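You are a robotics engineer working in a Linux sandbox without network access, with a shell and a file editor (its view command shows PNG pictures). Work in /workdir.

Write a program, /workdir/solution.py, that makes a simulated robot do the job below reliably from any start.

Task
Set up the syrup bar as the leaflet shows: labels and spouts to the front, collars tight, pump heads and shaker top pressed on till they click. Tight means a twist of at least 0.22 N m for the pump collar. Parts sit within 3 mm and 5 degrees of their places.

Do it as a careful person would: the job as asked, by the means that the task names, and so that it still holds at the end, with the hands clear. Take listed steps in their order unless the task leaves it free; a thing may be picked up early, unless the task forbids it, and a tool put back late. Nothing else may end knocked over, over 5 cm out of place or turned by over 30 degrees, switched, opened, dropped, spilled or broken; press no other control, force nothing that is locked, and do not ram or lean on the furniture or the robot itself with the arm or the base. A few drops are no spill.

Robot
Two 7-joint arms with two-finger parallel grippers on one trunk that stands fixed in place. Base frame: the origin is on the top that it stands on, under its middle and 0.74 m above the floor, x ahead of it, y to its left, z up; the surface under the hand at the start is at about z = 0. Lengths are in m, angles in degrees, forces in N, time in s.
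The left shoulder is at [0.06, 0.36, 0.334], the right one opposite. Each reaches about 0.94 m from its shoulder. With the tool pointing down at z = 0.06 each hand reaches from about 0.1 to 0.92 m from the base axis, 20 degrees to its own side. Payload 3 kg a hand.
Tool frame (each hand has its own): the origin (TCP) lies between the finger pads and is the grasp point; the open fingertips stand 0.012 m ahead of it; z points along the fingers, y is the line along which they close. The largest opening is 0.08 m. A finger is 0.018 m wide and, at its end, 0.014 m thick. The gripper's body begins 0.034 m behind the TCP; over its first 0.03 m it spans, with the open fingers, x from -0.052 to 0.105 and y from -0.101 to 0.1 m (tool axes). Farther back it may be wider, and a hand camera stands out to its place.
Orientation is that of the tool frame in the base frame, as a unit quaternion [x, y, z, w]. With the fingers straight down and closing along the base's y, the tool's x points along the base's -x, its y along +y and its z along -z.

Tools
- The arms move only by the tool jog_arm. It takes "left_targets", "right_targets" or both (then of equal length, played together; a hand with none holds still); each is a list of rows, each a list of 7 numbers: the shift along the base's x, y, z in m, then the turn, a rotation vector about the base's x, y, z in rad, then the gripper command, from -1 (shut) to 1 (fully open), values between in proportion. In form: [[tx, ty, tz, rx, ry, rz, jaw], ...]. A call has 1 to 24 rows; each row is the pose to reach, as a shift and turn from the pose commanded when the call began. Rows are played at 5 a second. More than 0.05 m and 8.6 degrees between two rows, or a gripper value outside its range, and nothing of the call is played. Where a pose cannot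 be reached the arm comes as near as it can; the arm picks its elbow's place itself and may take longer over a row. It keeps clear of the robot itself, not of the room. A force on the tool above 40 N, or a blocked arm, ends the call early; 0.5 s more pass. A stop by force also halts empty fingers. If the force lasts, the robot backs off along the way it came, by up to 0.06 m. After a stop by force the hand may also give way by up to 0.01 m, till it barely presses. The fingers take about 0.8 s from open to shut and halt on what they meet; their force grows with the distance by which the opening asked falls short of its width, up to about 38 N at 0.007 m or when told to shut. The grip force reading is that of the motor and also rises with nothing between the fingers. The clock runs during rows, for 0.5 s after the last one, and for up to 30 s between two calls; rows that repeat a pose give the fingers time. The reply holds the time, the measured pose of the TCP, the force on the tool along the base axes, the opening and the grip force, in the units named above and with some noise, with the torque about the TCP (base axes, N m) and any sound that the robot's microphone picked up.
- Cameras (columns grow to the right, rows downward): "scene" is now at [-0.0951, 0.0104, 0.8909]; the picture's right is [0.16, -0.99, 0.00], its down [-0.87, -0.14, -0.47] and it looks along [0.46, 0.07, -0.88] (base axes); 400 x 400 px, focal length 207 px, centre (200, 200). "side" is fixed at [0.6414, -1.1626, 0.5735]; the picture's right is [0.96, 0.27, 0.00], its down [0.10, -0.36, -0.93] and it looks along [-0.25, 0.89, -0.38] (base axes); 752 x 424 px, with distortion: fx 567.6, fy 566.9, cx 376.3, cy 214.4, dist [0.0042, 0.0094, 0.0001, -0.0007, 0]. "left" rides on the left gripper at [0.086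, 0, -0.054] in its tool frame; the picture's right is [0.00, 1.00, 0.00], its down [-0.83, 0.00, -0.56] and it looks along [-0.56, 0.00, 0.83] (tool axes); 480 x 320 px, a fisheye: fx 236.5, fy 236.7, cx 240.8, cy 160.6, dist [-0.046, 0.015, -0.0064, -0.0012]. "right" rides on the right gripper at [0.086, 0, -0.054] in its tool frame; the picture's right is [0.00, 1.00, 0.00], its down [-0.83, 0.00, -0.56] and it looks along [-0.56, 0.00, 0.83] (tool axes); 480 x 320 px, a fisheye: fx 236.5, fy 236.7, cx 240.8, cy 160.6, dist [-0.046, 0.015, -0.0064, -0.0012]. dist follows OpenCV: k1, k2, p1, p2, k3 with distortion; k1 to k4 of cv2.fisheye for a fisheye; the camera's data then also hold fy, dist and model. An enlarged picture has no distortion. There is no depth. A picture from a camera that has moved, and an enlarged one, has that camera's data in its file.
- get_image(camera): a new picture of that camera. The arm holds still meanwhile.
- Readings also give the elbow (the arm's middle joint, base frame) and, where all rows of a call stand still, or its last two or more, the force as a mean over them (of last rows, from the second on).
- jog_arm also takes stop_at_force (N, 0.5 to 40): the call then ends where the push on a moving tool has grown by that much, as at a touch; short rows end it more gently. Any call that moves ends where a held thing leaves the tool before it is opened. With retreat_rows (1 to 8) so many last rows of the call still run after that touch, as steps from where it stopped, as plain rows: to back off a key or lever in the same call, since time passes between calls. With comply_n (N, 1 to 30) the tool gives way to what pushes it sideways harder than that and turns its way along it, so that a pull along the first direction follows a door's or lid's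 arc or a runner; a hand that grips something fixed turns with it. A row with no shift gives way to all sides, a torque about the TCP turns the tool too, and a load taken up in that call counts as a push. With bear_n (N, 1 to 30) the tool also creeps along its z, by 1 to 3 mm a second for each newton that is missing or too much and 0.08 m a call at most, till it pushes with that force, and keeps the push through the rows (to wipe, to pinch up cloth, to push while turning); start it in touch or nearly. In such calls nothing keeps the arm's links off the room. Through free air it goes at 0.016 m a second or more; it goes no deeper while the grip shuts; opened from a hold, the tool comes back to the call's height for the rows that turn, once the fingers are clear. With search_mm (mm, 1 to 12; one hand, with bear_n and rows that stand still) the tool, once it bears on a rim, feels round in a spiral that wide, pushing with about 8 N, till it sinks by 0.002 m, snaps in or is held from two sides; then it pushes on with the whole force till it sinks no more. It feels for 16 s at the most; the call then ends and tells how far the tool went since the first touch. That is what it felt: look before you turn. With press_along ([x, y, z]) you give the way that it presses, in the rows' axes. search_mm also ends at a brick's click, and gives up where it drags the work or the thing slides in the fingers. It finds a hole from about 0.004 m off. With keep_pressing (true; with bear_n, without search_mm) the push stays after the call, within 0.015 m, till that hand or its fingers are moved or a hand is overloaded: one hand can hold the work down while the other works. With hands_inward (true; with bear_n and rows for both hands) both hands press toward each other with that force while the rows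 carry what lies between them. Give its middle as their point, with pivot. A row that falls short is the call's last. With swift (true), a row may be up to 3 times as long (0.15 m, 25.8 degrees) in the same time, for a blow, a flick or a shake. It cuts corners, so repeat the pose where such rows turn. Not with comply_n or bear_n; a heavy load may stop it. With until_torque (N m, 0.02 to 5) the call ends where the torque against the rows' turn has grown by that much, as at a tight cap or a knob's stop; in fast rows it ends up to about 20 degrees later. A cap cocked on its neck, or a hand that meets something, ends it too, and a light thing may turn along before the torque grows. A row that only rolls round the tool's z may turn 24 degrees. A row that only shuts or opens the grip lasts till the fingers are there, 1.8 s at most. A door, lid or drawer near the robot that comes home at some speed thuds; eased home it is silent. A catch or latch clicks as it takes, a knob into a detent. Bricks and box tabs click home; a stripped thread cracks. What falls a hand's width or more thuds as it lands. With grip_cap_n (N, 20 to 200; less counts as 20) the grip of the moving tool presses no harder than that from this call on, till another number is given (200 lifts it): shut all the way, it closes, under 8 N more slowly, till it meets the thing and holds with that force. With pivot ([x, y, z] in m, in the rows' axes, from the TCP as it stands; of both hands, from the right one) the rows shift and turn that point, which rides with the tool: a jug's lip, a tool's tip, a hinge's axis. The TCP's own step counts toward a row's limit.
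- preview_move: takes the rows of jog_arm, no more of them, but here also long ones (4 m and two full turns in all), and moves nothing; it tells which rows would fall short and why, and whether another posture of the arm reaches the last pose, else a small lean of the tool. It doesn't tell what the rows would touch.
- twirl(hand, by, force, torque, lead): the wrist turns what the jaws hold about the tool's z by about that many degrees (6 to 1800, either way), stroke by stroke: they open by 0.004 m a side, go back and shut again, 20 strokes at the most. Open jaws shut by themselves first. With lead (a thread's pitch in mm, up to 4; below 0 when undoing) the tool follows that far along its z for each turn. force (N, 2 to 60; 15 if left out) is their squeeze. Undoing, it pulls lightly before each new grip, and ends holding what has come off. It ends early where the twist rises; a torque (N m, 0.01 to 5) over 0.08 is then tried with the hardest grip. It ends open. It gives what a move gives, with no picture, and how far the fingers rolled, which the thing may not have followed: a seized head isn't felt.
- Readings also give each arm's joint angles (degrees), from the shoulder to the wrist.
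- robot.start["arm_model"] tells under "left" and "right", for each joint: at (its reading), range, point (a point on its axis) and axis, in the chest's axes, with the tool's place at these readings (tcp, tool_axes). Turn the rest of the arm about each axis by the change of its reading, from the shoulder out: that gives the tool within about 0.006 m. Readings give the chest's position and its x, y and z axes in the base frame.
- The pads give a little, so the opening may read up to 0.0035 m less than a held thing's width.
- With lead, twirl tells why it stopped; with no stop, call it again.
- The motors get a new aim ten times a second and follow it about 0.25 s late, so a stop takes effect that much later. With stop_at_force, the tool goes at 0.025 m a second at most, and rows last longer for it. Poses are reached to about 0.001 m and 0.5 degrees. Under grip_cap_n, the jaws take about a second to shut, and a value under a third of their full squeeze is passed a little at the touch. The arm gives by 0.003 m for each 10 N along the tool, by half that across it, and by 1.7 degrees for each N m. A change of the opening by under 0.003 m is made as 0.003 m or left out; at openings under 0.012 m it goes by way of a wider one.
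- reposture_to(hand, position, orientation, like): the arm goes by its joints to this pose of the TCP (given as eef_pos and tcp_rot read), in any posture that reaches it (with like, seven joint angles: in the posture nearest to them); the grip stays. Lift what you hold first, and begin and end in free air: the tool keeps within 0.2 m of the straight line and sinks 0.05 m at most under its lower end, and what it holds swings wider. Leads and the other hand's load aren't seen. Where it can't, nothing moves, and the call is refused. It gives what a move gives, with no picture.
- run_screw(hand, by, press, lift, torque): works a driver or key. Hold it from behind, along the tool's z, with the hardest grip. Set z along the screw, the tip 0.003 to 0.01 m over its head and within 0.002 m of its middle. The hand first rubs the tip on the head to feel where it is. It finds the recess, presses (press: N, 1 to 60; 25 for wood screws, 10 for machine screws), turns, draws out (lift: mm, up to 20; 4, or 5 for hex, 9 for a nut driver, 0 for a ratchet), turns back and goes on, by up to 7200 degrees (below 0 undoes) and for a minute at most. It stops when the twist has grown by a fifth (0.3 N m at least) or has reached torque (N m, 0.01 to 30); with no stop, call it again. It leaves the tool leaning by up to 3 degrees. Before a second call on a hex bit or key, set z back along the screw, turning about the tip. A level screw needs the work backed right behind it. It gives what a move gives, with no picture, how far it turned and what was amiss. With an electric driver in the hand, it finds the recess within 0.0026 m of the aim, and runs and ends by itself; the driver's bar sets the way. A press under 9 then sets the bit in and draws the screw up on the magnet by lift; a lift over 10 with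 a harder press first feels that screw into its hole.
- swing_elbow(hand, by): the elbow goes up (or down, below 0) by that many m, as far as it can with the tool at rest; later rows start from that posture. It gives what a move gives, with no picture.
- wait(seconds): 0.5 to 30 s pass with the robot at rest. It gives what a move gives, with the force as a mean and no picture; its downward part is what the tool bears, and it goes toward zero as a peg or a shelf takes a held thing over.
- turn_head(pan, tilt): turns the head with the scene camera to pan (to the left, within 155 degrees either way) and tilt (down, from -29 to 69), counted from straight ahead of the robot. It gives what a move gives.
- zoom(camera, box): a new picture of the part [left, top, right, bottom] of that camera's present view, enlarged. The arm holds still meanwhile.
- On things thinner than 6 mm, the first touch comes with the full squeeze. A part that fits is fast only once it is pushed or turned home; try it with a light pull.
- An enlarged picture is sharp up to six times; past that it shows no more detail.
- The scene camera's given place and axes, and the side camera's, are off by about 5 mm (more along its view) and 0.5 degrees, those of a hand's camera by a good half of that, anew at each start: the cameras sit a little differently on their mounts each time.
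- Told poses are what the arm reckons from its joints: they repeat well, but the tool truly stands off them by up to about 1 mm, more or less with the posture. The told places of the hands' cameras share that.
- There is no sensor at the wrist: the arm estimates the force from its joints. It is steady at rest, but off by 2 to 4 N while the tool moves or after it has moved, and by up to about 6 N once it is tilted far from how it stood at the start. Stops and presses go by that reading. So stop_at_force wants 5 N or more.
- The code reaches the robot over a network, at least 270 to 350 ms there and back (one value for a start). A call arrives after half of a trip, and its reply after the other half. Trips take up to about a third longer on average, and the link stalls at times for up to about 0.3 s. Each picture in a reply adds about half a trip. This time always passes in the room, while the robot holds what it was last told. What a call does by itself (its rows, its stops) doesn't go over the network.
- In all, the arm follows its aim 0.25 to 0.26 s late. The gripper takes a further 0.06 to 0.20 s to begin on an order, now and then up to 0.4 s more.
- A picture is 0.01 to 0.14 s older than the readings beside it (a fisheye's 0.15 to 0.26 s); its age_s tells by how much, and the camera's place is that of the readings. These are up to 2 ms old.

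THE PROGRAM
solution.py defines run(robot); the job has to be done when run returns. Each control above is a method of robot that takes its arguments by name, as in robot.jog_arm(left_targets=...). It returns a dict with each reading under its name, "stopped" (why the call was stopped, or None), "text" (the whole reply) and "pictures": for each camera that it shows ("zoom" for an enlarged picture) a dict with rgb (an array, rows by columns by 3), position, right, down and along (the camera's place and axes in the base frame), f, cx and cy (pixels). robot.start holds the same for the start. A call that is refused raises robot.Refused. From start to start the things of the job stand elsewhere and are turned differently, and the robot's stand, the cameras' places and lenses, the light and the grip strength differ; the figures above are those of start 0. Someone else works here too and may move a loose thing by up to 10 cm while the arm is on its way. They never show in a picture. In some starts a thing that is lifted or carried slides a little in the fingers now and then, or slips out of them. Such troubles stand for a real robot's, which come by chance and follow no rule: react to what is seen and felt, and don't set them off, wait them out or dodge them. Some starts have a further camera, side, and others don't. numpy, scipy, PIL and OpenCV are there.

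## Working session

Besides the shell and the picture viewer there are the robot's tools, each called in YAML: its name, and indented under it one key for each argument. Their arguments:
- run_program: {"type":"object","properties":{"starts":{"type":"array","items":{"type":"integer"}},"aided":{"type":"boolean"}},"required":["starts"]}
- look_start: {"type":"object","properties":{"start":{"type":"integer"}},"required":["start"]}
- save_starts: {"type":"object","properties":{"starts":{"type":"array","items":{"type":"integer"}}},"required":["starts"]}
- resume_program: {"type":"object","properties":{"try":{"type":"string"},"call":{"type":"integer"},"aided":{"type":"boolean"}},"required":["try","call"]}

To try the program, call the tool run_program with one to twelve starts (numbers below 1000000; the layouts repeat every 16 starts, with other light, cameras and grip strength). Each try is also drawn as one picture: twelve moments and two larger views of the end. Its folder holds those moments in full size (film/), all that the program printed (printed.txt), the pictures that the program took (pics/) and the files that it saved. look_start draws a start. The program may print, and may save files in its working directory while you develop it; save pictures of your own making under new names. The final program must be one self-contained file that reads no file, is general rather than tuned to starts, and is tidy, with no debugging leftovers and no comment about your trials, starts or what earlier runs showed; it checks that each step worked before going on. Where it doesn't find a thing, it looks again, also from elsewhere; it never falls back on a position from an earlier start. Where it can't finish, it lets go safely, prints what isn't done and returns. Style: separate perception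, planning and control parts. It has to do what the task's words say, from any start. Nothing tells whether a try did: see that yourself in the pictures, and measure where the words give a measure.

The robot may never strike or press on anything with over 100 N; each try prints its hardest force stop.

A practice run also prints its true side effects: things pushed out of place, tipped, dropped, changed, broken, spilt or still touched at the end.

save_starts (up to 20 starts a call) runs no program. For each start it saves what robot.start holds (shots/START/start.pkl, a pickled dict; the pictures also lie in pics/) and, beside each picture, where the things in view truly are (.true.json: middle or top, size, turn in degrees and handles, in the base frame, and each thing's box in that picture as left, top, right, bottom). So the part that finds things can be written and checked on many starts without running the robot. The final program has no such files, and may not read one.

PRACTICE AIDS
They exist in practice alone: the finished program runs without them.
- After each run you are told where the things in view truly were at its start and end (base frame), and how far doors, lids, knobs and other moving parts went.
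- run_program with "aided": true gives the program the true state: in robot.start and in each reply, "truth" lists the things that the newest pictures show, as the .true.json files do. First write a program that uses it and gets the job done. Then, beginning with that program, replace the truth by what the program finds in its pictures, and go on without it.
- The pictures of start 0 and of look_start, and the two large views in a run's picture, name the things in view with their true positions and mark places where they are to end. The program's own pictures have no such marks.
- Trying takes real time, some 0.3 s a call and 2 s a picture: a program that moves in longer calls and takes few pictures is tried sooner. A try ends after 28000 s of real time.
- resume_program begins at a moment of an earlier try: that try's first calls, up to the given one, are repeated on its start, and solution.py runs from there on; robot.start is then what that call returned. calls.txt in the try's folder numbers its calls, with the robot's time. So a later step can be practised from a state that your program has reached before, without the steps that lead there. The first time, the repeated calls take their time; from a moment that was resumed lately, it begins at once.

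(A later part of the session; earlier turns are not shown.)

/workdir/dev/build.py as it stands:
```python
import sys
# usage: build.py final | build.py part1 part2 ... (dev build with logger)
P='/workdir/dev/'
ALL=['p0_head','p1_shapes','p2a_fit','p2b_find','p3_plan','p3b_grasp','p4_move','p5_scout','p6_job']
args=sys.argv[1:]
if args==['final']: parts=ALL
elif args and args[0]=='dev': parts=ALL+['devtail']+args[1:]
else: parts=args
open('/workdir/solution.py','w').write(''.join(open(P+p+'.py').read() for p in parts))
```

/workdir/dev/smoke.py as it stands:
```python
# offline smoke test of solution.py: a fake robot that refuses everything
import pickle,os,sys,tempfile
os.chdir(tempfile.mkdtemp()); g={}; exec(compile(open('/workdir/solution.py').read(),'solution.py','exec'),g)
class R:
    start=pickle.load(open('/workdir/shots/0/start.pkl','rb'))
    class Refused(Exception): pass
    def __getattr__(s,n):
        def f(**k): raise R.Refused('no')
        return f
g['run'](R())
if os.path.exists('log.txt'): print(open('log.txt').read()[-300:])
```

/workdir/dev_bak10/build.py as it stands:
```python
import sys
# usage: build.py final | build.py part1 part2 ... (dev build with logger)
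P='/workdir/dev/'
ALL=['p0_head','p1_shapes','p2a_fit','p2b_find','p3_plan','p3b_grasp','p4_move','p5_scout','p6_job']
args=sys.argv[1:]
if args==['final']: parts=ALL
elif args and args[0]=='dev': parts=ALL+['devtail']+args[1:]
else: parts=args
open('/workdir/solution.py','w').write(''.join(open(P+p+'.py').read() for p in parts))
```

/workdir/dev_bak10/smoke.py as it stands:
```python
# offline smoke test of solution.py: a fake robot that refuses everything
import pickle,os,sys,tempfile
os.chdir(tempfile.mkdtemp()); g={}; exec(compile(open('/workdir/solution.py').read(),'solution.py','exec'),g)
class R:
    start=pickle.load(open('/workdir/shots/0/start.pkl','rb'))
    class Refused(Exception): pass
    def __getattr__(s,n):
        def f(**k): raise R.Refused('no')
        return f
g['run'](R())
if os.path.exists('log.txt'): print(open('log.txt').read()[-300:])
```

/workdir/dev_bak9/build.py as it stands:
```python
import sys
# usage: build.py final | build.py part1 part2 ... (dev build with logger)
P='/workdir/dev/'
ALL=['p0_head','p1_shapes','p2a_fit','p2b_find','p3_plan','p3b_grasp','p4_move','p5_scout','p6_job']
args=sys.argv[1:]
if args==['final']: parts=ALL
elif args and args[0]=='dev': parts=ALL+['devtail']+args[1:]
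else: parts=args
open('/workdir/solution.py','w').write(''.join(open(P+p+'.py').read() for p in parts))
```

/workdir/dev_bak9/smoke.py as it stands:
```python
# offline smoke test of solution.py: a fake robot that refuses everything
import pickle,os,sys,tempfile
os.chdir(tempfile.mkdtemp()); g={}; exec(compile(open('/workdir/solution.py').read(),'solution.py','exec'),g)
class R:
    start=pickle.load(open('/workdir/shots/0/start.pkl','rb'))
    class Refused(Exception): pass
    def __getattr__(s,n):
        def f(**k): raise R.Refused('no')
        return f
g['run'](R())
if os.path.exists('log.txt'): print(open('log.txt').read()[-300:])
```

```bash
cd /workdir; grep -n -B6 -A4 "did not get through" runs/036_start153/log.txt | cut -c1-260; echo ------; grep -n -B12 -A14 "not seen in the hand" runs/036_start154/log.txt | cut -c1-220
```

```text
171-#117 reposture_to  r  t 257.6 p [0.2144, 0.3309, 0.1927] F [2.6, 1.6, -0.7] T [0.08, 0.46, 0.14] w 0.08 0.1 q [21.1, 58.6, 65.5, 96.3, -35.8, 46.3, -50.9] dq 2 
172-#118 jog_arm  r d=[0. 0. 0.] j=0.25 n=1 t 259.0 p [0.2146, 0.3312, 0.1927] F [2.5, 1.6, -0.6] T [0.05, 0.45, 0.1] w 0.05 0.2  
173-#119 zoom {'camera': 'right', 'box': [178, 5, 308, 195]}
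174-   #119 measure cake batter flask 0.45 212 moved [-1.5 -2.1 -0. ] -0.2 ERR [ 1.1  0.8 -0.5] yaw -0.7 tilt 0.0/0
175-#120 jog_arm  r d=[ -8.6   3.5 -17.8] j=0.25 n=2 t 261.1 p [0.2056, 0.3348, 0.1749] F [1.9, 1.0, -2.7] T [0.06, 0.35, 0.28] w 0.05 0.1  
176-#121 jog_arm {'stop_at_force': 10} r d=[-17.7  14.2 -44.6] j=0.25 n=3 t 263.5 p [0.1923, 0.3447, 0.1416] F [0.5, 2.1, -0.6] T [-0.12, 0.03, 0.03] w 0.05 0.0  right hand out of reach, approached as far as the arm can: row 3 (row 3: the arm would meet the ro
177:!! cake batter flask: the hand did not get through
178-#122 jog_arm  r d=[ 20.6 -15.8  51.5] j=0.25 n=3 t 265.0 p [0.2131, 0.3286, 0.1933] F [0.6, 0.9, -3.1] T [0.07, 0.15, 0.11] w 0.05 0.0  
179-#123 reposture_to  r  t 271.2 p [0.2199, 0.3444, 0.1928] F [-0.5, 0.8, -1.8] T [0.07, 0.02, 0.15] w 0.05 0.0 q [28.4, 68.6, 69.9, 76.5, -36.4, 70.6, -81.2] dq 3 
180-#124 jog_arm  r d=[0. 0. 0.] j=0.25 n=1 t 272.3 p [0.2201, 0.3444, 0.193] F [-0.5, 0.8, -1.8] T [0.06, 0.02, 0.15] w 0.05 0.0  
181-#125 zoom {'camera': 'right', 'box': [184, 8, 307, 195]}
--
185-#128 zoom {'camera': 'right', 'box': [166, 15, 324, 273]}
186-   #128 measure cake batter flask 0.41 195 moved [2.  0.4 0.1] -2.1 ERR [-0.1  1.7 -0.4] yaw -2.5 tilt 0.0/0
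187-#129 jog_arm  r d=[ 1.4  0.6 -0.2] r1.2 j=0.25 n=1 t 279.1 p [0.1859, 0.3496, 0.1303] F [0.9, 0.9, -0.9] T [0.08, 0.15, 0.1] w 0.05 0.1  
188-#130 jog_arm  r d=[0.6 0.1 0.3] r0.6 j=0.25 n=1 t 280.1 p [0.1865, 0.3497, 0.1314] F [-0.4, -0.8, -0.1] T [0.19, 0.06, -0.09] w 0.05 0.1  
189-#131 jog_arm  r d=[0. 0. 0.] j=-1.00 n=1 t 282.1 p [0.187, 0.3494, 0.1315] F [0.6, -1.0, 1.4] T [0.03, 0.22, -0.05] w 0.0279 25.9  
190-#132 jog_arm  r d=[ 0.  0. 60.] j=-1.00 n=5 t 283.8 p [0.1869, 0.3502, 0.1868] F [1.4, 1.3, -4.1] T [0.0, 0.4, 0.16] w 0.0 19.2  stopped in row 5 (right hand): the held thing left the tool; the commanded pose is now the measured one
191:!! cake batter flask: the hand did not get through
192-#133 jog_arm  r d=[ 0.  -0.2  4.1] j=-1.00 n=1 t 284.8 p [0.187, 0.3501, 0.1914] F [1.4, 0.7, -2.9] T [-0.01, 0.31, 0.08] w 0.0 19.9  
193-#134 reposture_to  r  t 287.0 p [0.2579, 0.3092, 0.4142] F [-1.1, -0.2, -2.1] T [0.19, -0.06, -0.12] w 0.0 19.0 q [38.0, 38.8, 57.0, 66.5, -31.5, 89.7, -61.9] dq 0 
194-#135 reposture_to  r  t 288.6 p [0.259, 0.309, 0.2141] F [0.4, 0.5, -2.1] T [0.13, 0.04, 0.05] w 0.0 19.2 q [35.1, 45.0, 50.7, 87.4, -37.2, 65.4, -56.3] dq 2 
195-#136 zoom {'camera': 'right', 'box': [134, 48, 353, 267]}
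--
808-#590 jog_arm {'stop_at_force': 10} l d=[-11.2  -6.5 -48.3] j=0.55 n=3 t 1456.8 p [0.3769, 0.4214, 0.0458] F [-2.6, 1.2, 1.8] T [-0.09, -0.16, -0.03] w 0.0621 0.0  
809-#591 zoom {'camera': 'left', 'box': [173, 118, 322, 315]}
810-   #591 measure sprinkle shaker 0.33 267 moved [-0.1 -0.1  0.2] 0.0 ERR [-1.8  0.3  0.2] yaw -0.0 tilt 0.0/0
811-#592 jog_arm  l d=[0. 0. 0.] j=-1.00 n=1 t 1459.5 p [0.3769, 0.4214, 0.046] F [-2.8, 0.9, 2.0] T [-0.07, -0.17, -0.03] w 0.0436 26.2  
812-   #593 TRUTH new place sprinkle shaker [0.373, 0.437, 0.034] 67.0 0
813-#593 jog_arm  l d=[ 0.  0. 40.] j=-1.00 n=3 t 1461.2 p [0.3772, 0.4213, 0.0858] F [-2.4, 0.3, 0.4] T [0.11, -0.08, -0.12] w 0.0124 0.0  stopped in row 3 (left hand): the held thing left the tool; the commanded pose is now the measured one
814:!! sprinkle shaker: the hand did not get through
815-#594 jog_arm  l d=[0.1 0.  0.1] j=-1.00 n=1 t 1462.3 p [0.3772, 0.4213, 0.0857] F [-2.3, 0.4, 0.5] T [0.11, -0.07, -0.12] w 0.0 13.4  
816-#595 reposture_to  l  t 1464.1 p [0.449, 0.4624, 0.2148] F [-2.3, -1.5, -0.2] T [0.23, -0.14, -0.12] w 0.0 13.6 q [-1.3, -14.6, -13.9, 153.7, -5.6, 40.6, -160.4] dq 1 
817-#596 zoom {'camera': 'left', 'box': [131, 47, 354, 269]}
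818-   #596 found sprinkle shaker#0 [366. 438.   0.] ERR [-10.1  -0.5 -12. ] yaw -36.6 tilt 0.0/0
------
437-#306 zoom {'camera': 'right', 'box': [200, 110, 287, 315]}
438-   #306 measure pump 0.6 313 moved [0.5 0.5 0.1] 0.1 ERR [ 2.2 -0.6  0.1] yaw -0.0 tilt 0.0/0
439-#307 jog_arm  r d=[0. 0. 0.] j=-1.00 n=1 t 678.4 p [0.4582, -0.382, 0.1379] F [1.4, -0.7, 1.2] T [0.1, 0.03, 0.03] w 0.0112 34.8  
440-#308 jog_arm  r d=[  0.   0. 140.] j=-1.00 n=10 t 681.2 p [0.4578, -0.3817, 0.2775] F [-0.2, -0.7, 0.3] T [0.21, -0.09, 0.07] w 0.0112 34.7  
441-#309 reposture_to  r  t 684.0 p [0.4795, -0.0393, 0.3122] F [0.1, -0.1, 1.0] T [0.08, -0.15, 0.2] w 0.0112 34.7 q [16.2, -2.4, 21.0, 124.3, 0.9, 57.8, -20.6] dq 2 
442-#310 zoom {'camera': 'right', 'box': [199, 51, 290, 315]}
443-   #310 in hand 0.28 297 [-0.3  1.9 -0. ] [ 0.2 -0.  -0. ] ERR [-1.2  4.1  0.4] yaw 0.0 tilt 0.2/0 | before ERR [0.1 2.8 0.4] yaw 0.0 tilt 0.1/0
444-   #310 measure mint flask 0.68 196 moved [1.1 0.6 0. ] -1.0 ERR [ 0.3 -0.6 -0.5] yaw -0.3 tilt 0.0/0
445-#311 jog_arm  r d=[ 2.5 -0.7 -0. ] j=-1.00 n=1 t 686.5 p [0.4823, -0.042, 0.3119] F [-0.4, 0.0, -0.1] T [0.01, -0.26, 0.2] w 0.0112 35.1  
446-#312 jog_arm {'stop_at_force': 8} r d=[  0.   0. -97.] j=-1.00 n=5 t 691.4 p [0.4825, -0.0421, 0.2151] F [0.6, -0.3, 1.7] T [-0.07, 0.04, 0.04] w 0.0112 35.4  
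447-#313 zoom {'camera': 'right', 'box': [194, 64, 296, 315]}
448-   #313 in hand 0.18 302 [ 0.9 -0.8 -0. ] [-0.  0. -0.] ERR [-0.2  2.2  0.4] yaw 0.0 tilt 0.1/0 | before ERR [-0.3  3.3  0.3] yaw -0.0 tilt 0.1/0
449:!! pump of the mint flask: the pump is not seen in the hand
450-#314 jog_arm  r d=[ 0.  0. 97.] j=-1.00 n=5 t 694.4 p [0.482, -0.0423, 0.312] F [0.2, -1.0, 0.1] T [0.21, -0.11, -0.04] w 0.0112 35.1  
451-#315 zoom {'camera': 'right', 'box': [203, 52, 294, 315]}
452-   #315 in hand 0.43 304 [ 0.5 -1.8 -0.2] [ 0.7  0.3 -0.7] ERR [0.9 1.1 0.4] yaw -0.0 tilt 0.8/0 | before ERR [-0.8  3.1  0.2] yaw -0.0 tilt 0.1/0
453-   #315 measure mint flask 0.75 200 moved [ 0.6  0.7 -0. ] 1.5 ERR [ 0.9  0.1 -0.5] yaw 1.2 tilt 0.0/0
454-#316 jog_arm  r d=[-0.6  2.1 -0.1] r0.8 j=-1.00 n=1 t 698.0 p [0.4823, -0.0402, 0.3115] F [-0.1, -1.0, 0.6] T [0.17, -0.12, -0.15] w 0.0112 35.4  
455-#317 jog_arm {'stop_at_force': 8} r d=[  0.   0. -97.] j=-1.00 n=5 t 702.8 p [0.482, -0.0397, 0.2151] F [0.2, -0.2, -0.1] T [0.11, -0.14, 0.06] w 0.0112 35.2  
456-#318 zoom {'camera': 'right', 'box': [189, 62, 293, 315]}
457-   #318 in hand 0.46 302 [ 0.6 -0.9 -0. ] [-0.4  0.   0.1] ERR [1.6 0.5 0.5] yaw 0.0 tilt 0.3/1 | before ERR [1.5 1.3 0.5] yaw 0.0 tilt 0.1/1
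458-   #318 measure mint flask 0.64 191 moved [-0.2 -0.   0.1] -0.4 ERR [ 0.8  0.1 -0.4] yaw 0.8 tilt 0.0/0
459-#319 jog_arm  r d=[-0.6  1.  -0. ] j=-1.00 n=1 t 705.5 p [0.4806, -0.0386, 0.2152] F [0.5, -0.4, 0.3] T [0.23, -0.09, 0.06] w 0.0112 35.2  
460-#320 jog_arm {'stop_at_force': 8} r d=[  0.   0. -17.] j=-1.00 n=1 t 707.0 p [0.4813, -0.0387, 0.1983] F [0.5, 0.7, 0.6] T [0.05, -0.23, 0.09] w 0.0112 35.1  
461-#321 jog_arm  r d=[-0.3 -0.2 -0.4] j=-1.00 n=1 t 708.0 p [0.4813, -0.0389, 0.1969] F [0.8, 0.8, 0.4] T [0.04, -0.18, 0.07] w 0.0112 35.2  
462-#322 jog_arm  r d=[-0.3 -0.1  0.4] j=-1.00 n=1 t 709.1 p [0.4801, -0.039, 0.198] F [0.4, 1.2, 0.0] T [-0.01, -0.3, 0.09] w 0.0112 34.9  
463-#323 jog_arm  r d=[ 0.5  0.  -0.2] j=-1.00 n=1 t 710.1 p [0.4813, -0.0389, 0.1979] F [0.7, 0.9, 0.2] T [-0.02, -0.27, 0.05] w 0.0112 34.7  
```

```bash
cd /workdir; python3 dev/build.py dev; python3 dev/smoke.py | tail -3
```

```text
pump of the mint flask, collar of the cake batter flask, collar of the chocolate flask, collar of the raspberry flask, collar of the mint flask, head of the cake batter flask, head of the chocolate flask, head of the raspberry flask, head of the mint flask, sprinkle shaker, shaker top.
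REAL 0 cpu 1
```

run_program:
  starts: [156,157,158,159,172,173,174,175,165,167,168,163]
  aided: true

```text
start 156: the program ran to its end; ended at 1610 s after 596 calls; force stops 0; side effects: none; picture: runs/038_start156/film.png
truly, at the start (base frame, m): syrup stand middle [0.39, -0.14, 0.022], turned -90.0 degrees; drip trough middle [0.175, -0.146, 0.01], turned 44.0 degrees; cake batter syrup flask middle [0.547, 0.181, 0.068], turned 68.0 degrees; pump middle [0.505, -0.444, 0.084], turned -95.0 degrees; chocolate syrup flask middle [0.436, 0.274, 0.068], turned -55.0 degrees; pump middle [0.501, -0.496, 0.084], turned -95.0 degrees; raspberry syrup flask middle [0.505, -0.106, 0.068], turned 75.0 degrees; pump middle [0.496, -0.548, 0.084], turned -95.0 degrees; mint syrup flask middle [0.443, 0.139, 0.068], turned 55.0 degrees; pump middle [0.492, -0.599, 0.084], turned -95.0 degrees; sprinkle shaker middle [0.275, 0.286, 0.034], turned -85.0 degrees; pump collar middle [0.274, -0.32, 0.009], turned -93.0 degrees; pump head middle [0.413, -0.393, 0.011], turned 10.0 degrees; pump collar middle [0.27, -0.397, 0.009], turned -84.0 degrees; pump head middle [0.313, -0.476, 0.011], turned -2.0 degrees; pump collar middle [0.185, -0.504, 0.009], turned -89.0 degrees
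truly, at the end (base frame, m): syrup stand middle [0.389, -0.14, 0.022], turned -90.0 degrees; drip trough middle [0.356, -0.102, 0.026], turned 90.0 degrees; cake batter syrup flask middle [0.415, 0.012, 0.084], turned -91.0 degrees; pump middle [0.415, 0.012, 0.113], turned -62.0 degrees; chocolate syrup flask middle [0.416, -0.064, 0.084], turned -91.0 degrees; pump middle [0.415, -0.064, 0.113], turned -63.0 degrees; raspberry syrup flask middle [0.415, -0.14, 0.084], turned -91.0 degrees; pump middle [0.415, -0.14, 0.113], turned -32.0 degrees; mint syrup flask middle [0.415, -0.216, 0.084], turned -91.0 degrees; pump middle [0.415, -0.216, 0.113], turned -62.0 degrees; sprinkle shaker middle [0.415, -0.292, 0.05], turned -86.0 degrees; pump collar middle [0.415, 0.012, 0.147], turned -105.0 degrees; pump head middle [0.395, -0.064, 0.191], turned -91.0 degrees; pump collar middle [0.416, -0.064, 0.147], turned -10.0 degrees; pump head middle [0.394, -0.14, 0.191], turned -90.0 degrees; pump collar middle [0.415, -0.216, 0.147], turned 19.0 degrees
The syrup bar is set up.

start 157: the program ran to its end; ended at 1881 s after 767 calls; force stops 0; side effects: none; picture: runs/038_start157/film.png
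truly, at the start (base frame, m): syrup stand middle [0.384, -0.144, 0.022], turned -90.0 degrees; drip trough middle [0.244, -0.102, 0.01], turned 84.0 degrees; cake batter syrup flask middle [0.426, 0.194, 0.068], turned -33.0 degrees; pump middle [0.438, -0.415, 0.084], turned -88.0 degrees; chocolate syrup flask middle [0.052, 0.162, 0.068], turned 31.0 degrees; pump middle [0.44, -0.467, 0.084], turned -88.0 degrees; raspberry syrup flask middle [0.519, 0.207, 0.068], turned -117.0 degrees; pump middle [0.442, -0.519, 0.084], turned -88.0 degrees; mint syrup flask middle [0.502, -0.087, 0.068], turned -129.0 degrees; pump middle [0.444, -0.571, 0.084], turned -88.0 degrees; sprinkle shaker middle [0.405, 0.3, 0.034], turned -60.0 degrees; pump collar middle [0.225, -0.385, 0.009], turned -102.0 degrees; pump head middle [0.346, -0.401, 0.011], turned -26.0 degrees; pump collar middle [0.163, -0.431, 0.009], turned -101.0 degrees; pump head middle [0.334, -0.495, 0.011], turned -4.0 degrees; pump collar middle [0.232, -0.476, 0.009], turned -113.0 degrees
truly, at the end (base frame, m): syrup stand middle [0.384, -0.144, 0.022], turned -90.0 degrees; drip trough middle [0.35, -0.107, 0.026], turned 91.0 degrees; cake batter syrup flask middle [0.408, 0.008, 0.084], turned -91.0 degrees; pump middle [0.408, 0.009, 0.113], turned -32.0 degrees; chocolate syrup flask middle [0.41, -0.068, 0.084], turned -90.0 degrees; pump middle [0.41, -0.069, 0.113], turned -30.0 degrees; raspberry syrup flask middle [0.41, -0.144, 0.084], turned -88.0 degrees; pump middle [0.409, -0.144, 0.113], turned -32.0 degrees; mint syrup flask middle [0.41, -0.221, 0.084], turned -90.0 degrees; pump middle [0.41, -0.221, 0.113], turned -58.0 degrees; sprinkle shaker middle [0.411, -0.296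, 0.05], turned -69.0 degrees; pump collar middle [0.408, 0.008, 0.147], turned 156.0 degrees; pump head middle [0.389, -0.069, 0.191], turned -89.0 degrees; pump collar middle [0.41, -0.221, 0.147], turned 64.0 degrees; pump head middle [0.389, -0.144, 0.191], turned -90.0 degrees; pump collar middle [0.41, -0.068, 0.147], turned -5.0 degrees
The syrup bar is set up.

start 158: the program ran to its end; ended at 1491 s after 599 calls; force stops 0; side effects: none; picture: runs/038_start158/film.png
truly, at the start (base frame, m): syrup stand middle [0.378, -0.075, 0.022], turned -90.0 degrees; drip trough middle [0.251, -0.058, 0.01], turned -88.0 degrees; cake batter syrup flask middle [0.495, -0.035, 0.068], turned 30.0 degrees; pump middle [0.443, -0.345, 0.084], turned -96.0 degrees; chocolate syrup flask middle [0.492, 0.285, 0.068], turned 163.0 degrees; pump middle [0.437, -0.397, 0.084], turned -96.0 degrees; raspberry syrup flask middle [0.432, 0.184, 0.068], turned 113.0 degrees; pump middle [0.432, -0.448, 0.084], turned -96.0 degrees; mint syrup flask middle [0.165, 0.008, 0.068], turned -1.0 degrees; pump middle [0.426, -0.5, 0.084], turned -96.0 degrees; sprinkle shaker middle [0.332, 0.301, 0.034], turned -86.0 degrees; pump collar middle [0.275, -0.254, 0.009], turned -105.0 degrees; pump head middle [0.334, -0.321, 0.011], turned 1.0 degrees; pump collar middle [0.272, -0.408, 0.009], turned -68.0 degrees; pump head middle [0.204, -0.397, 0.011], turned -7.0 degrees; pump collar middle [0.234, -0.495, 0.009], turned -83.0 degrees
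truly, at the end (base frame, m): syrup stand middle [0.378, -0.075, 0.022], turned -90.0 degrees; drip trough middle [0.345, -0.038, 0.026], turned -90.0 degrees; cake batter syrup flask middle [0.405, 0.077, 0.084], turned -91.0 degrees; pump middle [0.405, 0.077, 0.113], turned -93.0 degrees; chocolate syrup flask middle [0.405, 0.0, 0.084], turned -90.0 degrees; pump middle [0.405, 0.0, 0.113], turned -47.0 degrees; raspberry syrup flask middle [0.405, -0.075, 0.084], turned -90.0 degrees; pump middle [0.405, -0.075, 0.113], turned -59.0 degrees; mint syrup flask middle [0.404, -0.151, 0.084], turned -89.0 degrees; pump middle [0.404, -0.15, 0.113], turned -55.0 degrees; sprinkle shaker middle [0.402, -0.227, 0.05], turned -86.0 degrees; pump collar middle [0.405, 0.077, 0.147], turned -57.0 degrees; pump head middle [0.385, 0.0, 0.191], turned -90.0 degrees; pump collar middle [0.405, -0.075, 0.147], turned -143.0 degrees; pump head middle [0.383, -0.151, 0.191], turned -90.0 degrees; pump collar middle [0.404, -0.151, 0.147], turned 23.0 degrees
The syrup bar is set up.

start 159: the program ran to its end; ended at 1297 s after 545 calls; force stops 0; side effects: none; picture: runs/038_start159/film.png
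truly, at the start (base frame, m): syrup stand middle [0.407, 0.092, 0.022], turned -82.0 degrees; drip trough middle [0.275, 0.081, 0.01], turned -93.0 degrees; cake batter syrup flask middle [0.62, 0.496, 0.068], turned 163.0 degrees; pump middle [0.528, -0.222, 0.084], turned -87.0 degrees; chocolate syrup flask middle [0.145, 0.198, 0.068], turned 92.0 degrees; pump middle [0.53, -0.274, 0.084], turned -87.0 degrees; raspberry syrup flask middle [0.354, 0.567, 0.068], turned -9.0 degrees; pump middle [0.532, -0.326, 0.084], turned -87.0 degrees; mint syrup flask middle [0.461, 0.391, 0.068], turned 84.0 degrees; pump middle [0.535, -0.378, 0.084], turned -87.0 degrees; sprinkle shaker middle [0.341, 0.388, 0.034], turned -135.0 degrees; pump collar middle [0.245, -0.128, 0.009], turned -78.0 degrees; pump head middle [0.345, -0.184, 0.011], turned 6.0 degrees; pump collar middle [0.247, -0.202, 0.009], turned -101.0 degrees; pump head middle [0.435, -0.285, 0.011], turned -47.0 degrees; pump collar middle [0.185, -0.278, 0.009], turned -93.0 degrees
truly, at the end (base frame, m): syrup stand middle [0.407, 0.092, 0.022], turned -82.0 degrees; drip trough middle [0.368, 0.124, 0.026], turned -82.0 degrees; cake batter syrup flask middle [0.41, 0.246, 0.084], turned -81.0 degrees; pump middle [0.41, 0.247, 0.113], turned 38.0 degrees; chocolate syrup flask middle [0.421, 0.171, 0.084], turned -80.0 degrees; pump middle [0.421, 0.171, 0.113], turned -21.0 degrees; raspberry syrup flask middle [0.431, 0.097, 0.084], turned -82.0 degrees; pump middle [0.431, 0.096, 0.113], turned -52.0 degrees; mint syrup flask middle [0.443, 0.021, 0.084], turned -81.0 degrees; pump middle [0.442, 0.021, 0.113], turned -22.0 degrees; sprinkle shaker middle [0.454, -0.055, 0.05], turned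 -98.0 degrees; pump collar middle [0.41, 0.246, 0.147], turned -52.0 degrees; pump head middle [0.4, 0.168, 0.191], turned -82.0 degrees; pump collar middle [0.421, 0.171, 0.147], turned -13.0 degrees; pump head middle [0.411, 0.093, 0.191], turned -82.0 degrees; pump collar middle [0.443, 0.021, 0.147], turned -155.0 degrees
The syrup bar is set up.

start 172: the program did not end by itself; ended at 64 s after 35 calls; force stops 0; side effects: none; picture: runs/038_start172/film.png
truly, at the start (base frame, m): syrup stand middle [0.39, -0.14, 0.022], turned -90.0 degrees; drip trough middle [0.175, -0.146, 0.01], turned 44.0 degrees; cake batter syrup flask middle [0.547, 0.181, 0.068], turned 68.0 degrees; pump middle [0.505, -0.444, 0.084], turned -95.0 degrees; chocolate syrup flask middle [0.436, 0.274, 0.068], turned -55.0 degrees; pump middle [0.501, -0.496, 0.084], turned -95.0 degrees; raspberry syrup flask middle [0.505, -0.106, 0.068], turned 75.0 degrees; pump middle [0.496, -0.548, 0.084], turned -95.0 degrees; mint syrup flask middle [0.443, 0.139, 0.068], turned 55.0 degrees; pump middle [0.492, -0.599, 0.084], turned -95.0 degrees; sprinkle shaker middle [0.275, 0.286, 0.034], turned -85.0 degrees; pump collar middle [0.274, -0.32, 0.009], turned -93.0 degrees; pump head middle [0.413, -0.393, 0.011], turned 10.0 degrees; pump collar middle [0.27, -0.397, 0.009], turned -84.0 degrees; pump head middle [0.313, -0.476, 0.011], turned -2.0 degrees; pump collar middle [0.185, -0.504, 0.009], turned -89.0 degrees
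truly, at the end (base frame, m): syrup stand middle [0.39, -0.14, 0.022], turned -90.0 degrees; drip trough middle [0.175, -0.146, 0.01], turned 44.0 degrees; cake batter syrup flask middle [0.547, 0.181, 0.068], turned 68.0 degrees; pump middle [0.505, -0.444, 0.084], turned -95.0 degrees; chocolate syrup flask middle [0.436, 0.274, 0.068], turned -55.0 degrees; pump middle [0.501, -0.496, 0.084], turned -95.0 degrees; raspberry syrup flask middle [0.505, -0.106, 0.068], turned 75.0 degrees; pump middle [0.496, -0.548, 0.084], turned -95.0 degrees; mint syrup flask middle [0.443, 0.139, 0.068], turned 55.0 degrees; pump middle [0.492, -0.599, 0.084], turned -95.0 degrees; sprinkle shaker middle [0.275, 0.286, 0.034], turned -85.0 degrees; pump collar middle [0.274, -0.32, 0.009], turned -93.0 degrees; pump head middle [0.413, -0.393, 0.011], turned 10.0 degrees; pump collar middle [0.27, -0.397, 0.009], turned -84.0 degrees; pump head middle [0.313, -0.476, 0.011], turned -2.0 degrees; pump collar middle [0.185, -0.504, 0.009], turned -89.0 degrees

start 173: the program ran to its end; ended at 3023 s after 1560 calls; force stops 0; side effects: none; picture: runs/038_start173/film.png
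truly, at the start (base frame, m): syrup stand middle [0.384, -0.144, 0.022], turned -90.0 degrees; drip trough middle [0.244, -0.102, 0.01], turned 84.0 degrees; cake batter syrup flask middle [0.426, 0.194, 0.068], turned -33.0 degrees; pump middle [0.438, -0.415, 0.084], turned -88.0 degrees; chocolate syrup flask middle [0.052, 0.162, 0.068], turned 31.0 degrees; pump middle [0.44, -0.467, 0.084], turned -88.0 degrees; raspberry syrup flask middle [0.519, 0.207, 0.068], turned -117.0 degrees; pump middle [0.442, -0.519, 0.084], turned -88.0 degrees; mint syrup flask middle [0.502, -0.087, 0.068], turned -129.0 degrees; pump middle [0.444, -0.571, 0.084], turned -88.0 degrees; sprinkle shaker middle [0.405, 0.3, 0.034], turned -60.0 degrees; pump collar middle [0.225, -0.385, 0.009], turned -102.0 degrees; pump head middle [0.346, -0.401, 0.011], turned -26.0 degrees; pump collar middle [0.163, -0.431, 0.009], turned -101.0 degrees; pump head middle [0.334, -0.495, 0.011], turned -4.0 degrees; pump collar middle [0.232, -0.476, 0.009], turned -113.0 degrees
truly, at the end (base frame, m): syrup stand middle [0.384, -0.144, 0.022], turned -90.0 degrees; drip trough middle [0.351, -0.107, 0.026], turned 91.0 degrees; cake batter syrup flask middle [0.408, 0.008, 0.084], turned -89.0 degrees; pump middle [0.409, 0.008, 0.113], turned -59.0 degrees; chocolate syrup flask middle [0.409, -0.068, 0.084], turned -89.0 degrees; pump middle [0.409, -0.069, 0.113], turned -28.0 degrees; raspberry syrup flask middle [0.41, -0.144, 0.084], turned -89.0 degrees; pump middle [0.409, -0.144, 0.113], turned -28.0 degrees; mint syrup flask middle [0.41, -0.221, 0.084], turned -90.0 degrees; pump middle [0.411, -0.22, 0.113], turned -30.0 degrees; sprinkle shaker middle [0.405, 0.3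, 0.034], turned -60.0 degrees; pump collar middle [0.41, -0.144, 0.147], turned -17.0 degrees; pump head middle [0.346, -0.401, 0.011], turned -26.0 degrees; pump collar middle [0.163, -0.431, 0.009], turned -101.0 degrees; pump head middle [0.334, -0.495, 0.011], turned -4.0 degrees; pump collar middle [0.408, 0.008, 0.147], turned 83.0 degrees
Stopped: the collar of the mint flask could not be fitted.
Not done, or not confirmed: collar of the mint flask, head of the cake batter flask, head of the chocolate flask, head of the raspberry flask, head of the mint flask, sprinkle shaker, shaker top.

start 174: the program ran to its end; ended at 1529 s after 630 calls; force stops 0; side effects: none; picture: runs/038_start174/film.png
truly, at the start (base frame, m): syrup stand middle [0.378, -0.075, 0.022], turned -90.0 degrees; drip trough middle [0.251, -0.058, 0.01], turned -88.0 degrees; cake batter syrup flask middle [0.495, -0.035, 0.068], turned 30.0 degrees; pump middle [0.443, -0.345, 0.084], turned -96.0 degrees; chocolate syrup flask middle [0.492, 0.285, 0.068], turned 163.0 degrees; pump middle [0.437, -0.397, 0.084], turned -96.0 degrees; raspberry syrup flask middle [0.432, 0.184, 0.068], turned 113.0 degrees; pump middle [0.432, -0.448, 0.084], turned -96.0 degrees; mint syrup flask middle [0.165, 0.008, 0.068], turned -1.0 degrees; pump middle [0.426, -0.5, 0.084], turned -96.0 degrees; sprinkle shaker middle [0.332, 0.301, 0.034], turned -86.0 degrees; pump collar middle [0.275, -0.254, 0.009], turned -105.0 degrees; pump head middle [0.334, -0.321, 0.011], turned 1.0 degrees; pump collar middle [0.272, -0.408, 0.009], turned -68.0 degrees; pump head middle [0.204, -0.397, 0.011], turned -7.0 degrees; pump collar middle [0.234, -0.495, 0.009],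 turned -83.0 degrees
truly, at the end (base frame, m): syrup stand middle [0.378, -0.075, 0.022], turned -90.0 degrees; drip trough middle [0.345, -0.038, 0.026], turned -90.0 degrees; cake batter syrup flask middle [0.405, 0.077, 0.084], turned -89.0 degrees; pump middle [0.404, 0.077, 0.113], turned -90.0 degrees; chocolate syrup flask middle [0.405, 0.0, 0.084], turned -90.0 degrees; pump middle [0.405, 0.0, 0.113], turned -61.0 degrees; raspberry syrup flask middle [0.404, -0.076, 0.084], turned -89.0 degrees; pump middle [0.404, -0.076, 0.113], turned -59.0 degrees; mint syrup flask middle [0.404, -0.151, 0.084], turned -89.0 degrees; pump middle [0.404, -0.151, 0.113], turned -70.0 degrees; sprinkle shaker middle [0.403, -0.228, 0.05], turned -119.0 degrees; pump collar middle [0.405, 0.077, 0.147], turned -8.0 degrees; pump head middle [0.385, 0.0, 0.191], turned -90.0 degrees; pump collar middle [0.404, -0.076, 0.147], turned -138.0 degrees; pump head middle [0.383, -0.151, 0.191], turned -90.0 degrees; pump collar middle [0.404, -0.151, 0.147], turned 35.0 degrees
The syrup bar is set up.

start 175: the program ran to its end; ended at 1355 s after 548 calls; force stops 0; side effects: none; picture: runs/038_start175/film.png
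truly, at the start (base frame, m): syrup stand middle [0.407, 0.092, 0.022], turned -82.0 degrees; drip trough middle [0.275, 0.081, 0.01], turned -93.0 degrees; cake batter syrup flask middle [0.62, 0.497, 0.068], turned 163.0 degrees; pump middle [0.528, -0.222, 0.084], turned -87.0 degrees; chocolate syrup flask middle [0.145, 0.198, 0.068], turned 92.0 degrees; pump middle [0.53, -0.273, 0.084], turned -87.0 degrees; raspberry syrup flask middle [0.354, 0.567, 0.068], turned -9.0 degrees; pump middle [0.532, -0.325, 0.084], turned -87.0 degrees; mint syrup flask middle [0.461, 0.391, 0.068], turned 84.0 degrees; pump middle [0.535, -0.377, 0.084], turned -87.0 degrees; sprinkle shaker middle [0.341, 0.388, 0.034], turned -135.0 degrees; pump collar middle [0.245, -0.128, 0.009], turned -78.0 degrees; pump head middle [0.345, -0.184, 0.011], turned 6.0 degrees; pump collar middle [0.247, -0.202, 0.009], turned -101.0 degrees; pump head middle [0.435, -0.285, 0.011], turned -47.0 degrees; pump collar middle [0.185, -0.278, 0.009], turned -93.0 degrees
truly, at the end (base frame, m): syrup stand middle [0.407, 0.093, 0.022], turned -82.0 degrees; drip trough middle [0.368, 0.126, 0.026], turned -82.0 degrees; cake batter syrup flask middle [0.41, 0.247, 0.084], turned -82.0 degrees; pump middle [0.41, 0.246, 0.113], turned 37.0 degrees; chocolate syrup flask middle [0.422, 0.172, 0.084], turned -81.0 degrees; pump middle [0.421, 0.172, 0.113], turned -20.0 degrees; raspberry syrup flask middle [0.431, 0.096, 0.084], turned -81.0 degrees; pump middle [0.431, 0.096, 0.113], turned -23.0 degrees; mint syrup flask middle [0.443, 0.021, 0.084], turned -80.0 degrees; pump middle [0.443, 0.02, 0.113], turned -20.0 degrees; sprinkle shaker middle [0.454, -0.054, 0.05], turned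 -67.0 degrees; pump collar middle [0.41, 0.247, 0.147], turned -55.0 degrees; pump head middle [0.401, 0.169, 0.191], turned -82.0 degrees; pump collar middle [0.422, 0.172, 0.147], turned -43.0 degrees; pump head middle [0.411, 0.093, 0.191], turned -82.0 degrees; pump collar middle [0.443, 0.021, 0.147], turned 176.0 degrees
The syrup bar is set up.

start 165: the program ran to its end; ended at 1853 s after 619 calls; force stops 0; side effects: none; picture: runs/038_start165/film.png
truly, at the start (base frame, m): syrup stand middle [0.38, -0.05, 0.022], turned -89.0 degrees; drip trough middle [0.508, 0.027, 0.01], turned -99.0 degrees; cake batter syrup flask middle [0.436, 0.244, 0.068], turned -175.0 degrees; pump middle [0.482, -0.354, 0.084], turned -105.0 degrees; chocolate syrup flask middle [0.506, 0.471, 0.068], turned 173.0 degrees; pump middle [0.468, -0.405, 0.084], turned -105.0 degrees; raspberry syrup flask middle [0.498, 0.348, 0.068], turned -135.0 degrees; pump middle [0.455, -0.455, 0.084], turned -105.0 degrees; mint syrup flask middle [0.208, 0.011, 0.068], turned 123.0 degrees; pump middle [0.442, -0.505, 0.084], turned -105.0 degrees; sprinkle shaker middle [0.23, 0.412, 0.034], turned -48.0 degrees; pump collar middle [0.168, -0.248, 0.009], turned 109.0 degrees; pump head middle [0.328, -0.306, 0.011], turned -11.0 degrees; pump collar middle [0.227, -0.219, 0.009], turned -91.0 degrees; pump head middle [0.349, -0.401, 0.011], turned -20.0 degrees; pump collar middle [0.232, -0.449, 0.009], turned -94.0 degrees
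truly, at the end (base frame, m): syrup stand middle [0.38, -0.05, 0.022], turned -89.0 degrees; drip trough middle [0.346, -0.012, 0.026], turned -89.0 degrees; cake batter syrup flask middle [0.403, 0.103, 0.084], turned -90.0 degrees; pump middle [0.403, 0.103, 0.113], turned -61.0 degrees; chocolate syrup flask middle [0.404, 0.026, 0.084], turned -89.0 degrees; pump middle [0.404, 0.026, 0.113], turned -27.0 degrees; raspberry syrup flask middle [0.406, -0.05, 0.084], turned -89.0 degrees; pump middle [0.405, -0.05, 0.113], turned -59.0 degrees; mint syrup flask middle [0.407, -0.126, 0.084], turned -89.0 degrees; pump middle [0.407, -0.126, 0.113], turned -59.0 degrees; sprinkle shaker middle [0.406, -0.201, 0.05], turned -46.0 degrees; pump collar middle [0.404, 0.026, 0.147], turned 68.0 degrees; pump head middle [0.385, -0.05, 0.191], turned -90.0 degrees; pump collar middle [0.403, 0.103, 0.147], turned -14.0 degrees; pump head middle [0.386, -0.126, 0.191], turned -90.0 degrees; pump collar middle [0.406, -0.05, 0.147], turned 13.0 degrees
The syrup bar is set up.

start 167: the program ran to its end; ended at 1461 s after 594 calls; force stops 0; side effects: none; picture: runs/038_start167/film.png
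truly, at the start (base frame, m): syrup stand middle [0.39, 0.16, 0.022], turned -90.0 degrees; drip trough middle [0.18, 0.229, 0.01], turned -89.0 degrees; cake batter syrup flask middle [0.506, 0.184, 0.068], turned -155.0 degrees; pump middle [0.43, -0.135, 0.084], turned -58.0 degrees; chocolate syrup flask middle [0.274, 0.189, 0.068], turned -130.0 degrees; pump middle [0.457, -0.179, 0.084], turned -58.0 degrees; raspberry syrup flask middle [0.332, 0.419, 0.068], turned -6.0 degrees; pump middle [0.485, -0.223, 0.084], turned -58.0 degrees; mint syrup flask middle [0.193, 0.654, 0.068], turned -87.0 degrees; pump middle [0.512, -0.267, 0.084], turned -58.0 degrees; sprinkle shaker middle [0.368, 0.597, 0.034], turned -129.0 degrees; pump collar middle [0.233, -0.081, 0.009], turned -65.0 degrees; pump head middle [0.336, -0.086, 0.011], turned 5.0 degrees; pump collar middle [0.152, -0.124, 0.009], turned -118.0 degrees; pump head middle [0.322, -0.19, 0.011], turned -19.0 degrees; pump collar middle [0.196, -0.208, 0.009], turned -69.0 degrees
truly, at the end (base frame, m): syrup stand middle [0.39, 0.16, 0.022], turned -90.0 degrees; drip trough middle [0.356, 0.197, 0.026], turned -90.0 degrees; cake batter syrup flask middle [0.415, 0.312, 0.084], turned -89.0 degrees; pump middle [0.415, 0.312, 0.113], turned -60.0 degrees; chocolate syrup flask middle [0.414, 0.237, 0.084], turned -89.0 degrees; pump middle [0.415, 0.237, 0.113], turned -59.0 degrees; raspberry syrup flask middle [0.415, 0.16, 0.084], turned -89.0 degrees; pump middle [0.415, 0.16, 0.113], turned -29.0 degrees; mint syrup flask middle [0.415, 0.084, 0.084], turned -89.0 degrees; pump middle [0.416, 0.085, 0.113], turned -14.0 degrees; sprinkle shaker middle [0.414, 0.007, 0.05], turned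 80.0 degrees; pump collar middle [0.415, 0.312, 0.147], turned -89.0 degrees; pump head middle [0.394, 0.237, 0.191], turned -90.0 degrees; pump collar middle [0.414, 0.237, 0.147], turned -11.0 degrees; pump head middle [0.395, 0.16, 0.191], turned -90.0 degrees; pump collar middle [0.415, 0.16, 0.147], turned 38.0 degrees
The syrup bar is set up.

start 168: the program ran to its end; ended at 1391 s after 565 calls; force stops 0; side effects: none; picture: runs/038_start168/film.png
truly, at the start (base frame, m): syrup stand middle [0.414, 0.186, 0.022], turned -88.0 degrees; drip trough middle [0.205, 0.177, 0.01], turned 53.0 degrees; cake batter syrup flask middle [0.176, 0.468, 0.068], turned -122.0 degrees; pump middle [0.433, -0.099, 0.084], turned -93.0 degrees; chocolate syrup flask middle [0.357, 0.484, 0.068], turned -156.0 degrees; pump middle [0.431, -0.151, 0.084], turned -93.0 degrees; raspberry syrup flask middle [0.631, 0.452, 0.068], turned 32.0 degrees; pump middle [0.428, -0.203, 0.084], turned -93.0 degrees; mint syrup flask middle [0.528, 0.451, 0.068], turned 110.0 degrees; pump middle [0.426, -0.255, 0.084], turned -93.0 degrees; sprinkle shaker middle [0.375, 0.628, 0.034], turned -87.0 degrees; pump collar middle [0.151, -0.005, 0.009], turned -55.0 degrees; pump head middle [0.347, -0.102, 0.011], turned 13.0 degrees; pump collar middle [0.185, -0.084, 0.009], turned -36.0 degrees; pump head middle [0.345, -0.194, 0.011], turned -9.0 degrees; pump collar middle [0.137, -0.208, 0.009], turned -126.0 degrees
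truly, at the end (base frame, m): syrup stand middle [0.414, 0.186, 0.022], turned -88.0 degrees; drip trough middle [0.38, 0.223, 0.026], turned -88.0 degrees; cake batter syrup flask middle [0.434, 0.339, 0.084], turned -88.0 degrees; pump middle [0.435, 0.339, 0.113], turned -88.0 degrees; chocolate syrup flask middle [0.437, 0.263, 0.084], turned -86.0 degrees; pump middle [0.437, 0.263, 0.113], turned -26.0 degrees; raspberry syrup flask middle [0.439, 0.187, 0.084], turned -88.0 degrees; pump middle [0.438, 0.187, 0.113], turned -58.0 degrees; mint syrup flask middle [0.443, 0.111, 0.084], turned -87.0 degrees; pump middle [0.442, 0.111, 0.113], turned -56.0 degrees; sprinkle shaker middle [0.446, 0.035, 0.05], turned 95.0 degrees; pump collar middle [0.434, 0.339, 0.147], turned 55.0 degrees; pump head middle [0.418, 0.186, 0.191], turned -86.0 degrees; pump collar middle [0.437, 0.263, 0.147], turned 76.0 degrees; pump head middle [0.422, 0.11, 0.191], turned -88.0 degrees; pump collar middle [0.443, 0.111, 0.147], turned -46.0 degrees
The syrup bar is set up.

start 163: the program ran to its end; ended at 1419 s after 599 calls; force stops 0; side effects: none; picture: runs/038_start163/film.png
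truly, at the start (base frame, m): syrup stand middle [0.392, -0.154, 0.022], turned 90.0 degrees; drip trough middle [0.24, -0.112, 0.01], turned -93.0 degrees; cake batter syrup flask middle [0.362, 0.198, 0.068], turned -29.0 degrees; pump middle [0.49, -0.406, 0.084], turned -95.0 degrees; chocolate syrup flask middle [0.118, -0.083, 0.068], turned 83.0 degrees; pump middle [0.486, -0.458, 0.084], turned -95.0 degrees; raspberry syrup flask middle [0.466, 0.236, 0.068], turned 20.0 degrees; pump middle [0.481, -0.51, 0.084], turned -95.0 degrees; mint syrup flask middle [0.133, 0.005, 0.068], turned 171.0 degrees; pump middle [0.477, -0.562, 0.084], turned -95.0 degrees; sprinkle shaker middle [0.366, 0.34, 0.034], turned -82.0 degrees; pump collar middle [0.28, -0.384, 0.009], turned -101.0 degrees; pump head middle [0.403, -0.448, 0.011], turned -7.0 degrees; pump collar middle [0.188, -0.458, 0.009], turned -57.0 degrees; pump head middle [0.333, -0.483, 0.011], turned -121.0 degrees; pump collar middle [0.208, -0.534, 0.009], turned -98.0 degrees
truly, at the end (base frame, m): syrup stand middle [0.392, -0.154, 0.022], turned 90.0 degrees; drip trough middle [0.426, -0.191, 0.026], turned -90.0 degrees; cake batter syrup flask middle [0.368, -0.306, 0.084], turned 91.0 degrees; pump middle [0.368, -0.306, 0.113], turned -77.0 degrees; chocolate syrup flask middle [0.367, -0.231, 0.084], turned 92.0 degrees; pump middle [0.367, -0.23, 0.113], turned -57.0 degrees; raspberry syrup flask middle [0.366, -0.154, 0.084], turned 92.0 degrees; pump middle [0.366, -0.154, 0.113], turned -59.0 degrees; mint syrup flask middle [0.366, -0.078, 0.084], turned 92.0 degrees; pump middle [0.366, -0.078, 0.113], turned -29.0 degrees; sprinkle shaker middle [0.365, -0.003, 0.05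], turned 70.0 degrees; pump collar middle [0.368, -0.306, 0.147], turned -83.0 degrees; pump head middle [0.386, -0.078, 0.191], turned 91.0 degrees; pump collar middle [0.366, -0.154, 0.147], turned 23.0 degrees; pump head middle [0.389, -0.306, 0.191], turned 91.0 degrees; pump collar middle [0.366, -0.078, 0.147], turned 13.0 degrees
The syrup bar is set up.
```

```bash
cd /workdir; ls runs/038_start172; cat runs/038_start172/printed.txt; tail -25 runs/038_start172/log.txt | cut -c1-200; tail -5 runs/038_start172/calls.txt | cut -c1-200; grep -H REAL runs/038_*/log.txt; free -m
```

```text
calls.txt
film
film.png
log.txt
pics
printed.txt
solution.py
#26 reposture_to  r  t 56.0 p [0.3888, -0.1386, 0.2596] F [-1.4, -0.1, 0.3] T [0.12, 0.0, 0.0] w 0.08 0.1 q [6.7, -23.1, 27.5, 151.7, 13.8, 49.7, 93.4] dq 0 
#27 reposture_to  r  t 60.0 p [0.4237, -0.36, 0.8419] F [-0.3, -1.5, -1.2] T [0.13, 0.01, 0.14] w 0.08 0.1 q [2.3, -10.4, -1.6, 50.7, -0.5, 119.5, 0.3] dq 2 
#28 zoom {'camera': 'scene', 'box': [42, 121, 121, 200]}
#29 zoom {'camera': 'scene', 'box': [121, 121, 200, 200]}
#30 zoom {'camera': 'scene', 'box': [200, 121, 279, 200]}
#31 zoom {'camera': 'scene', 'box': [279, 121, 358, 200]}
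#32 zoom {'camera': 'scene', 'box': [42, 200, 121, 279]}
#33 zoom {'camera': 'scene', 'box': [121, 200, 200, 279]}
#34 zoom {'camera': 'scene', 'box': [200, 200, 279, 279]}
#35 zoom {'camera': 'scene', 'box': [279, 200, 358, 279]}
   calibrated scene ERR [-0.9 -0.4  0. ] yaw -0.3 tilt 0.0/0
   #35 found rack [ 498. -525.    0.] 
   #35 found cake batter flask [549. 183.   0.] ERR [ 2.4  2.2 -0.5] yaw -0.2 tilt 0.0/0
   #35 found chocolate flask [437. 277.   0.] ERR [ 1.2  2.8 -0.5] yaw -1.8 tilt 0.0/0
   #35 found raspberry flask [ 506. -107.    0.] ERR [ 0.7 -0.7 -0.5] yaw 2.8 tilt 0.0/0
   #35 found mint flask [444. 141.   0.] ERR [ 1.1  1.7 -0.5] yaw 0.6 tilt 0.0/0
   #35 found sprinkle shaker [271. 285.   0.] ERR [-4.2 -0.7  0. ] yaw -0.0 tilt 0.0/0
   #35 found drip trough [ 174. -146.    0.] ERR [-1.5  0.4 -0. ] yaw -0.0 tilt 0.0/0
   #35 found pump collar [ 300. -617.    0.] 
   #35 found pump collar [ 273. -321.    0.] ERR [-1.3 -1.4 -0.5] yaw -0.0 tilt 0.0/0
   #35 found pump collar [ 269. -399.    0.] ERR [-1.2 -1.6 -0.5] yaw 0.0 tilt 0.0/0
   #35 found pump head [ 313. -457.    0.] ERR [-1.6 -1.8 -0.5] yaw -1.0 tilt 0.0/0
   #35 found pump head [ 409. -374.    0.] ERR [-0.7 -1.5 -0.5] yaw -0.3 tilt 0.0/0
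   #35 found pump head [218. 216.   0.] 
   #35 found pump head [151. 115.   0.] 
31 61.7 s zoom
32 62.2 s zoom
33 62.6 s zoom
34 63.2 s zoom
35 63.6 s zoom
runs/038_start156/log.txt:REAL 1548 cpu 226
runs/038_start157/log.txt:REAL 1784 cpu 387
runs/038_start158/log.txt:REAL 1508 cpu 252
runs/038_start159/log.txt:REAL 1338 cpu 216
runs/038_start163/log.txt:REAL 1477 cpu 238
runs/038_start165/log.txt:REAL 1619 cpu 226
runs/038_start167/log.txt:REAL 1565 cpu 325
runs/038_start168/log.txt:REAL 1419 cpu 234
runs/038_start173/log.txt:REAL 2070 cpu 382
runs/038_start174/log.txt:REAL 1603 cpu 278
runs/038_start175/log.txt:REAL 1392 cpu 222
               total        used        free      shared  buff/cache   available
Mem:            3984         383        2822          13        1029        3601
Swap:              0           0           0
```

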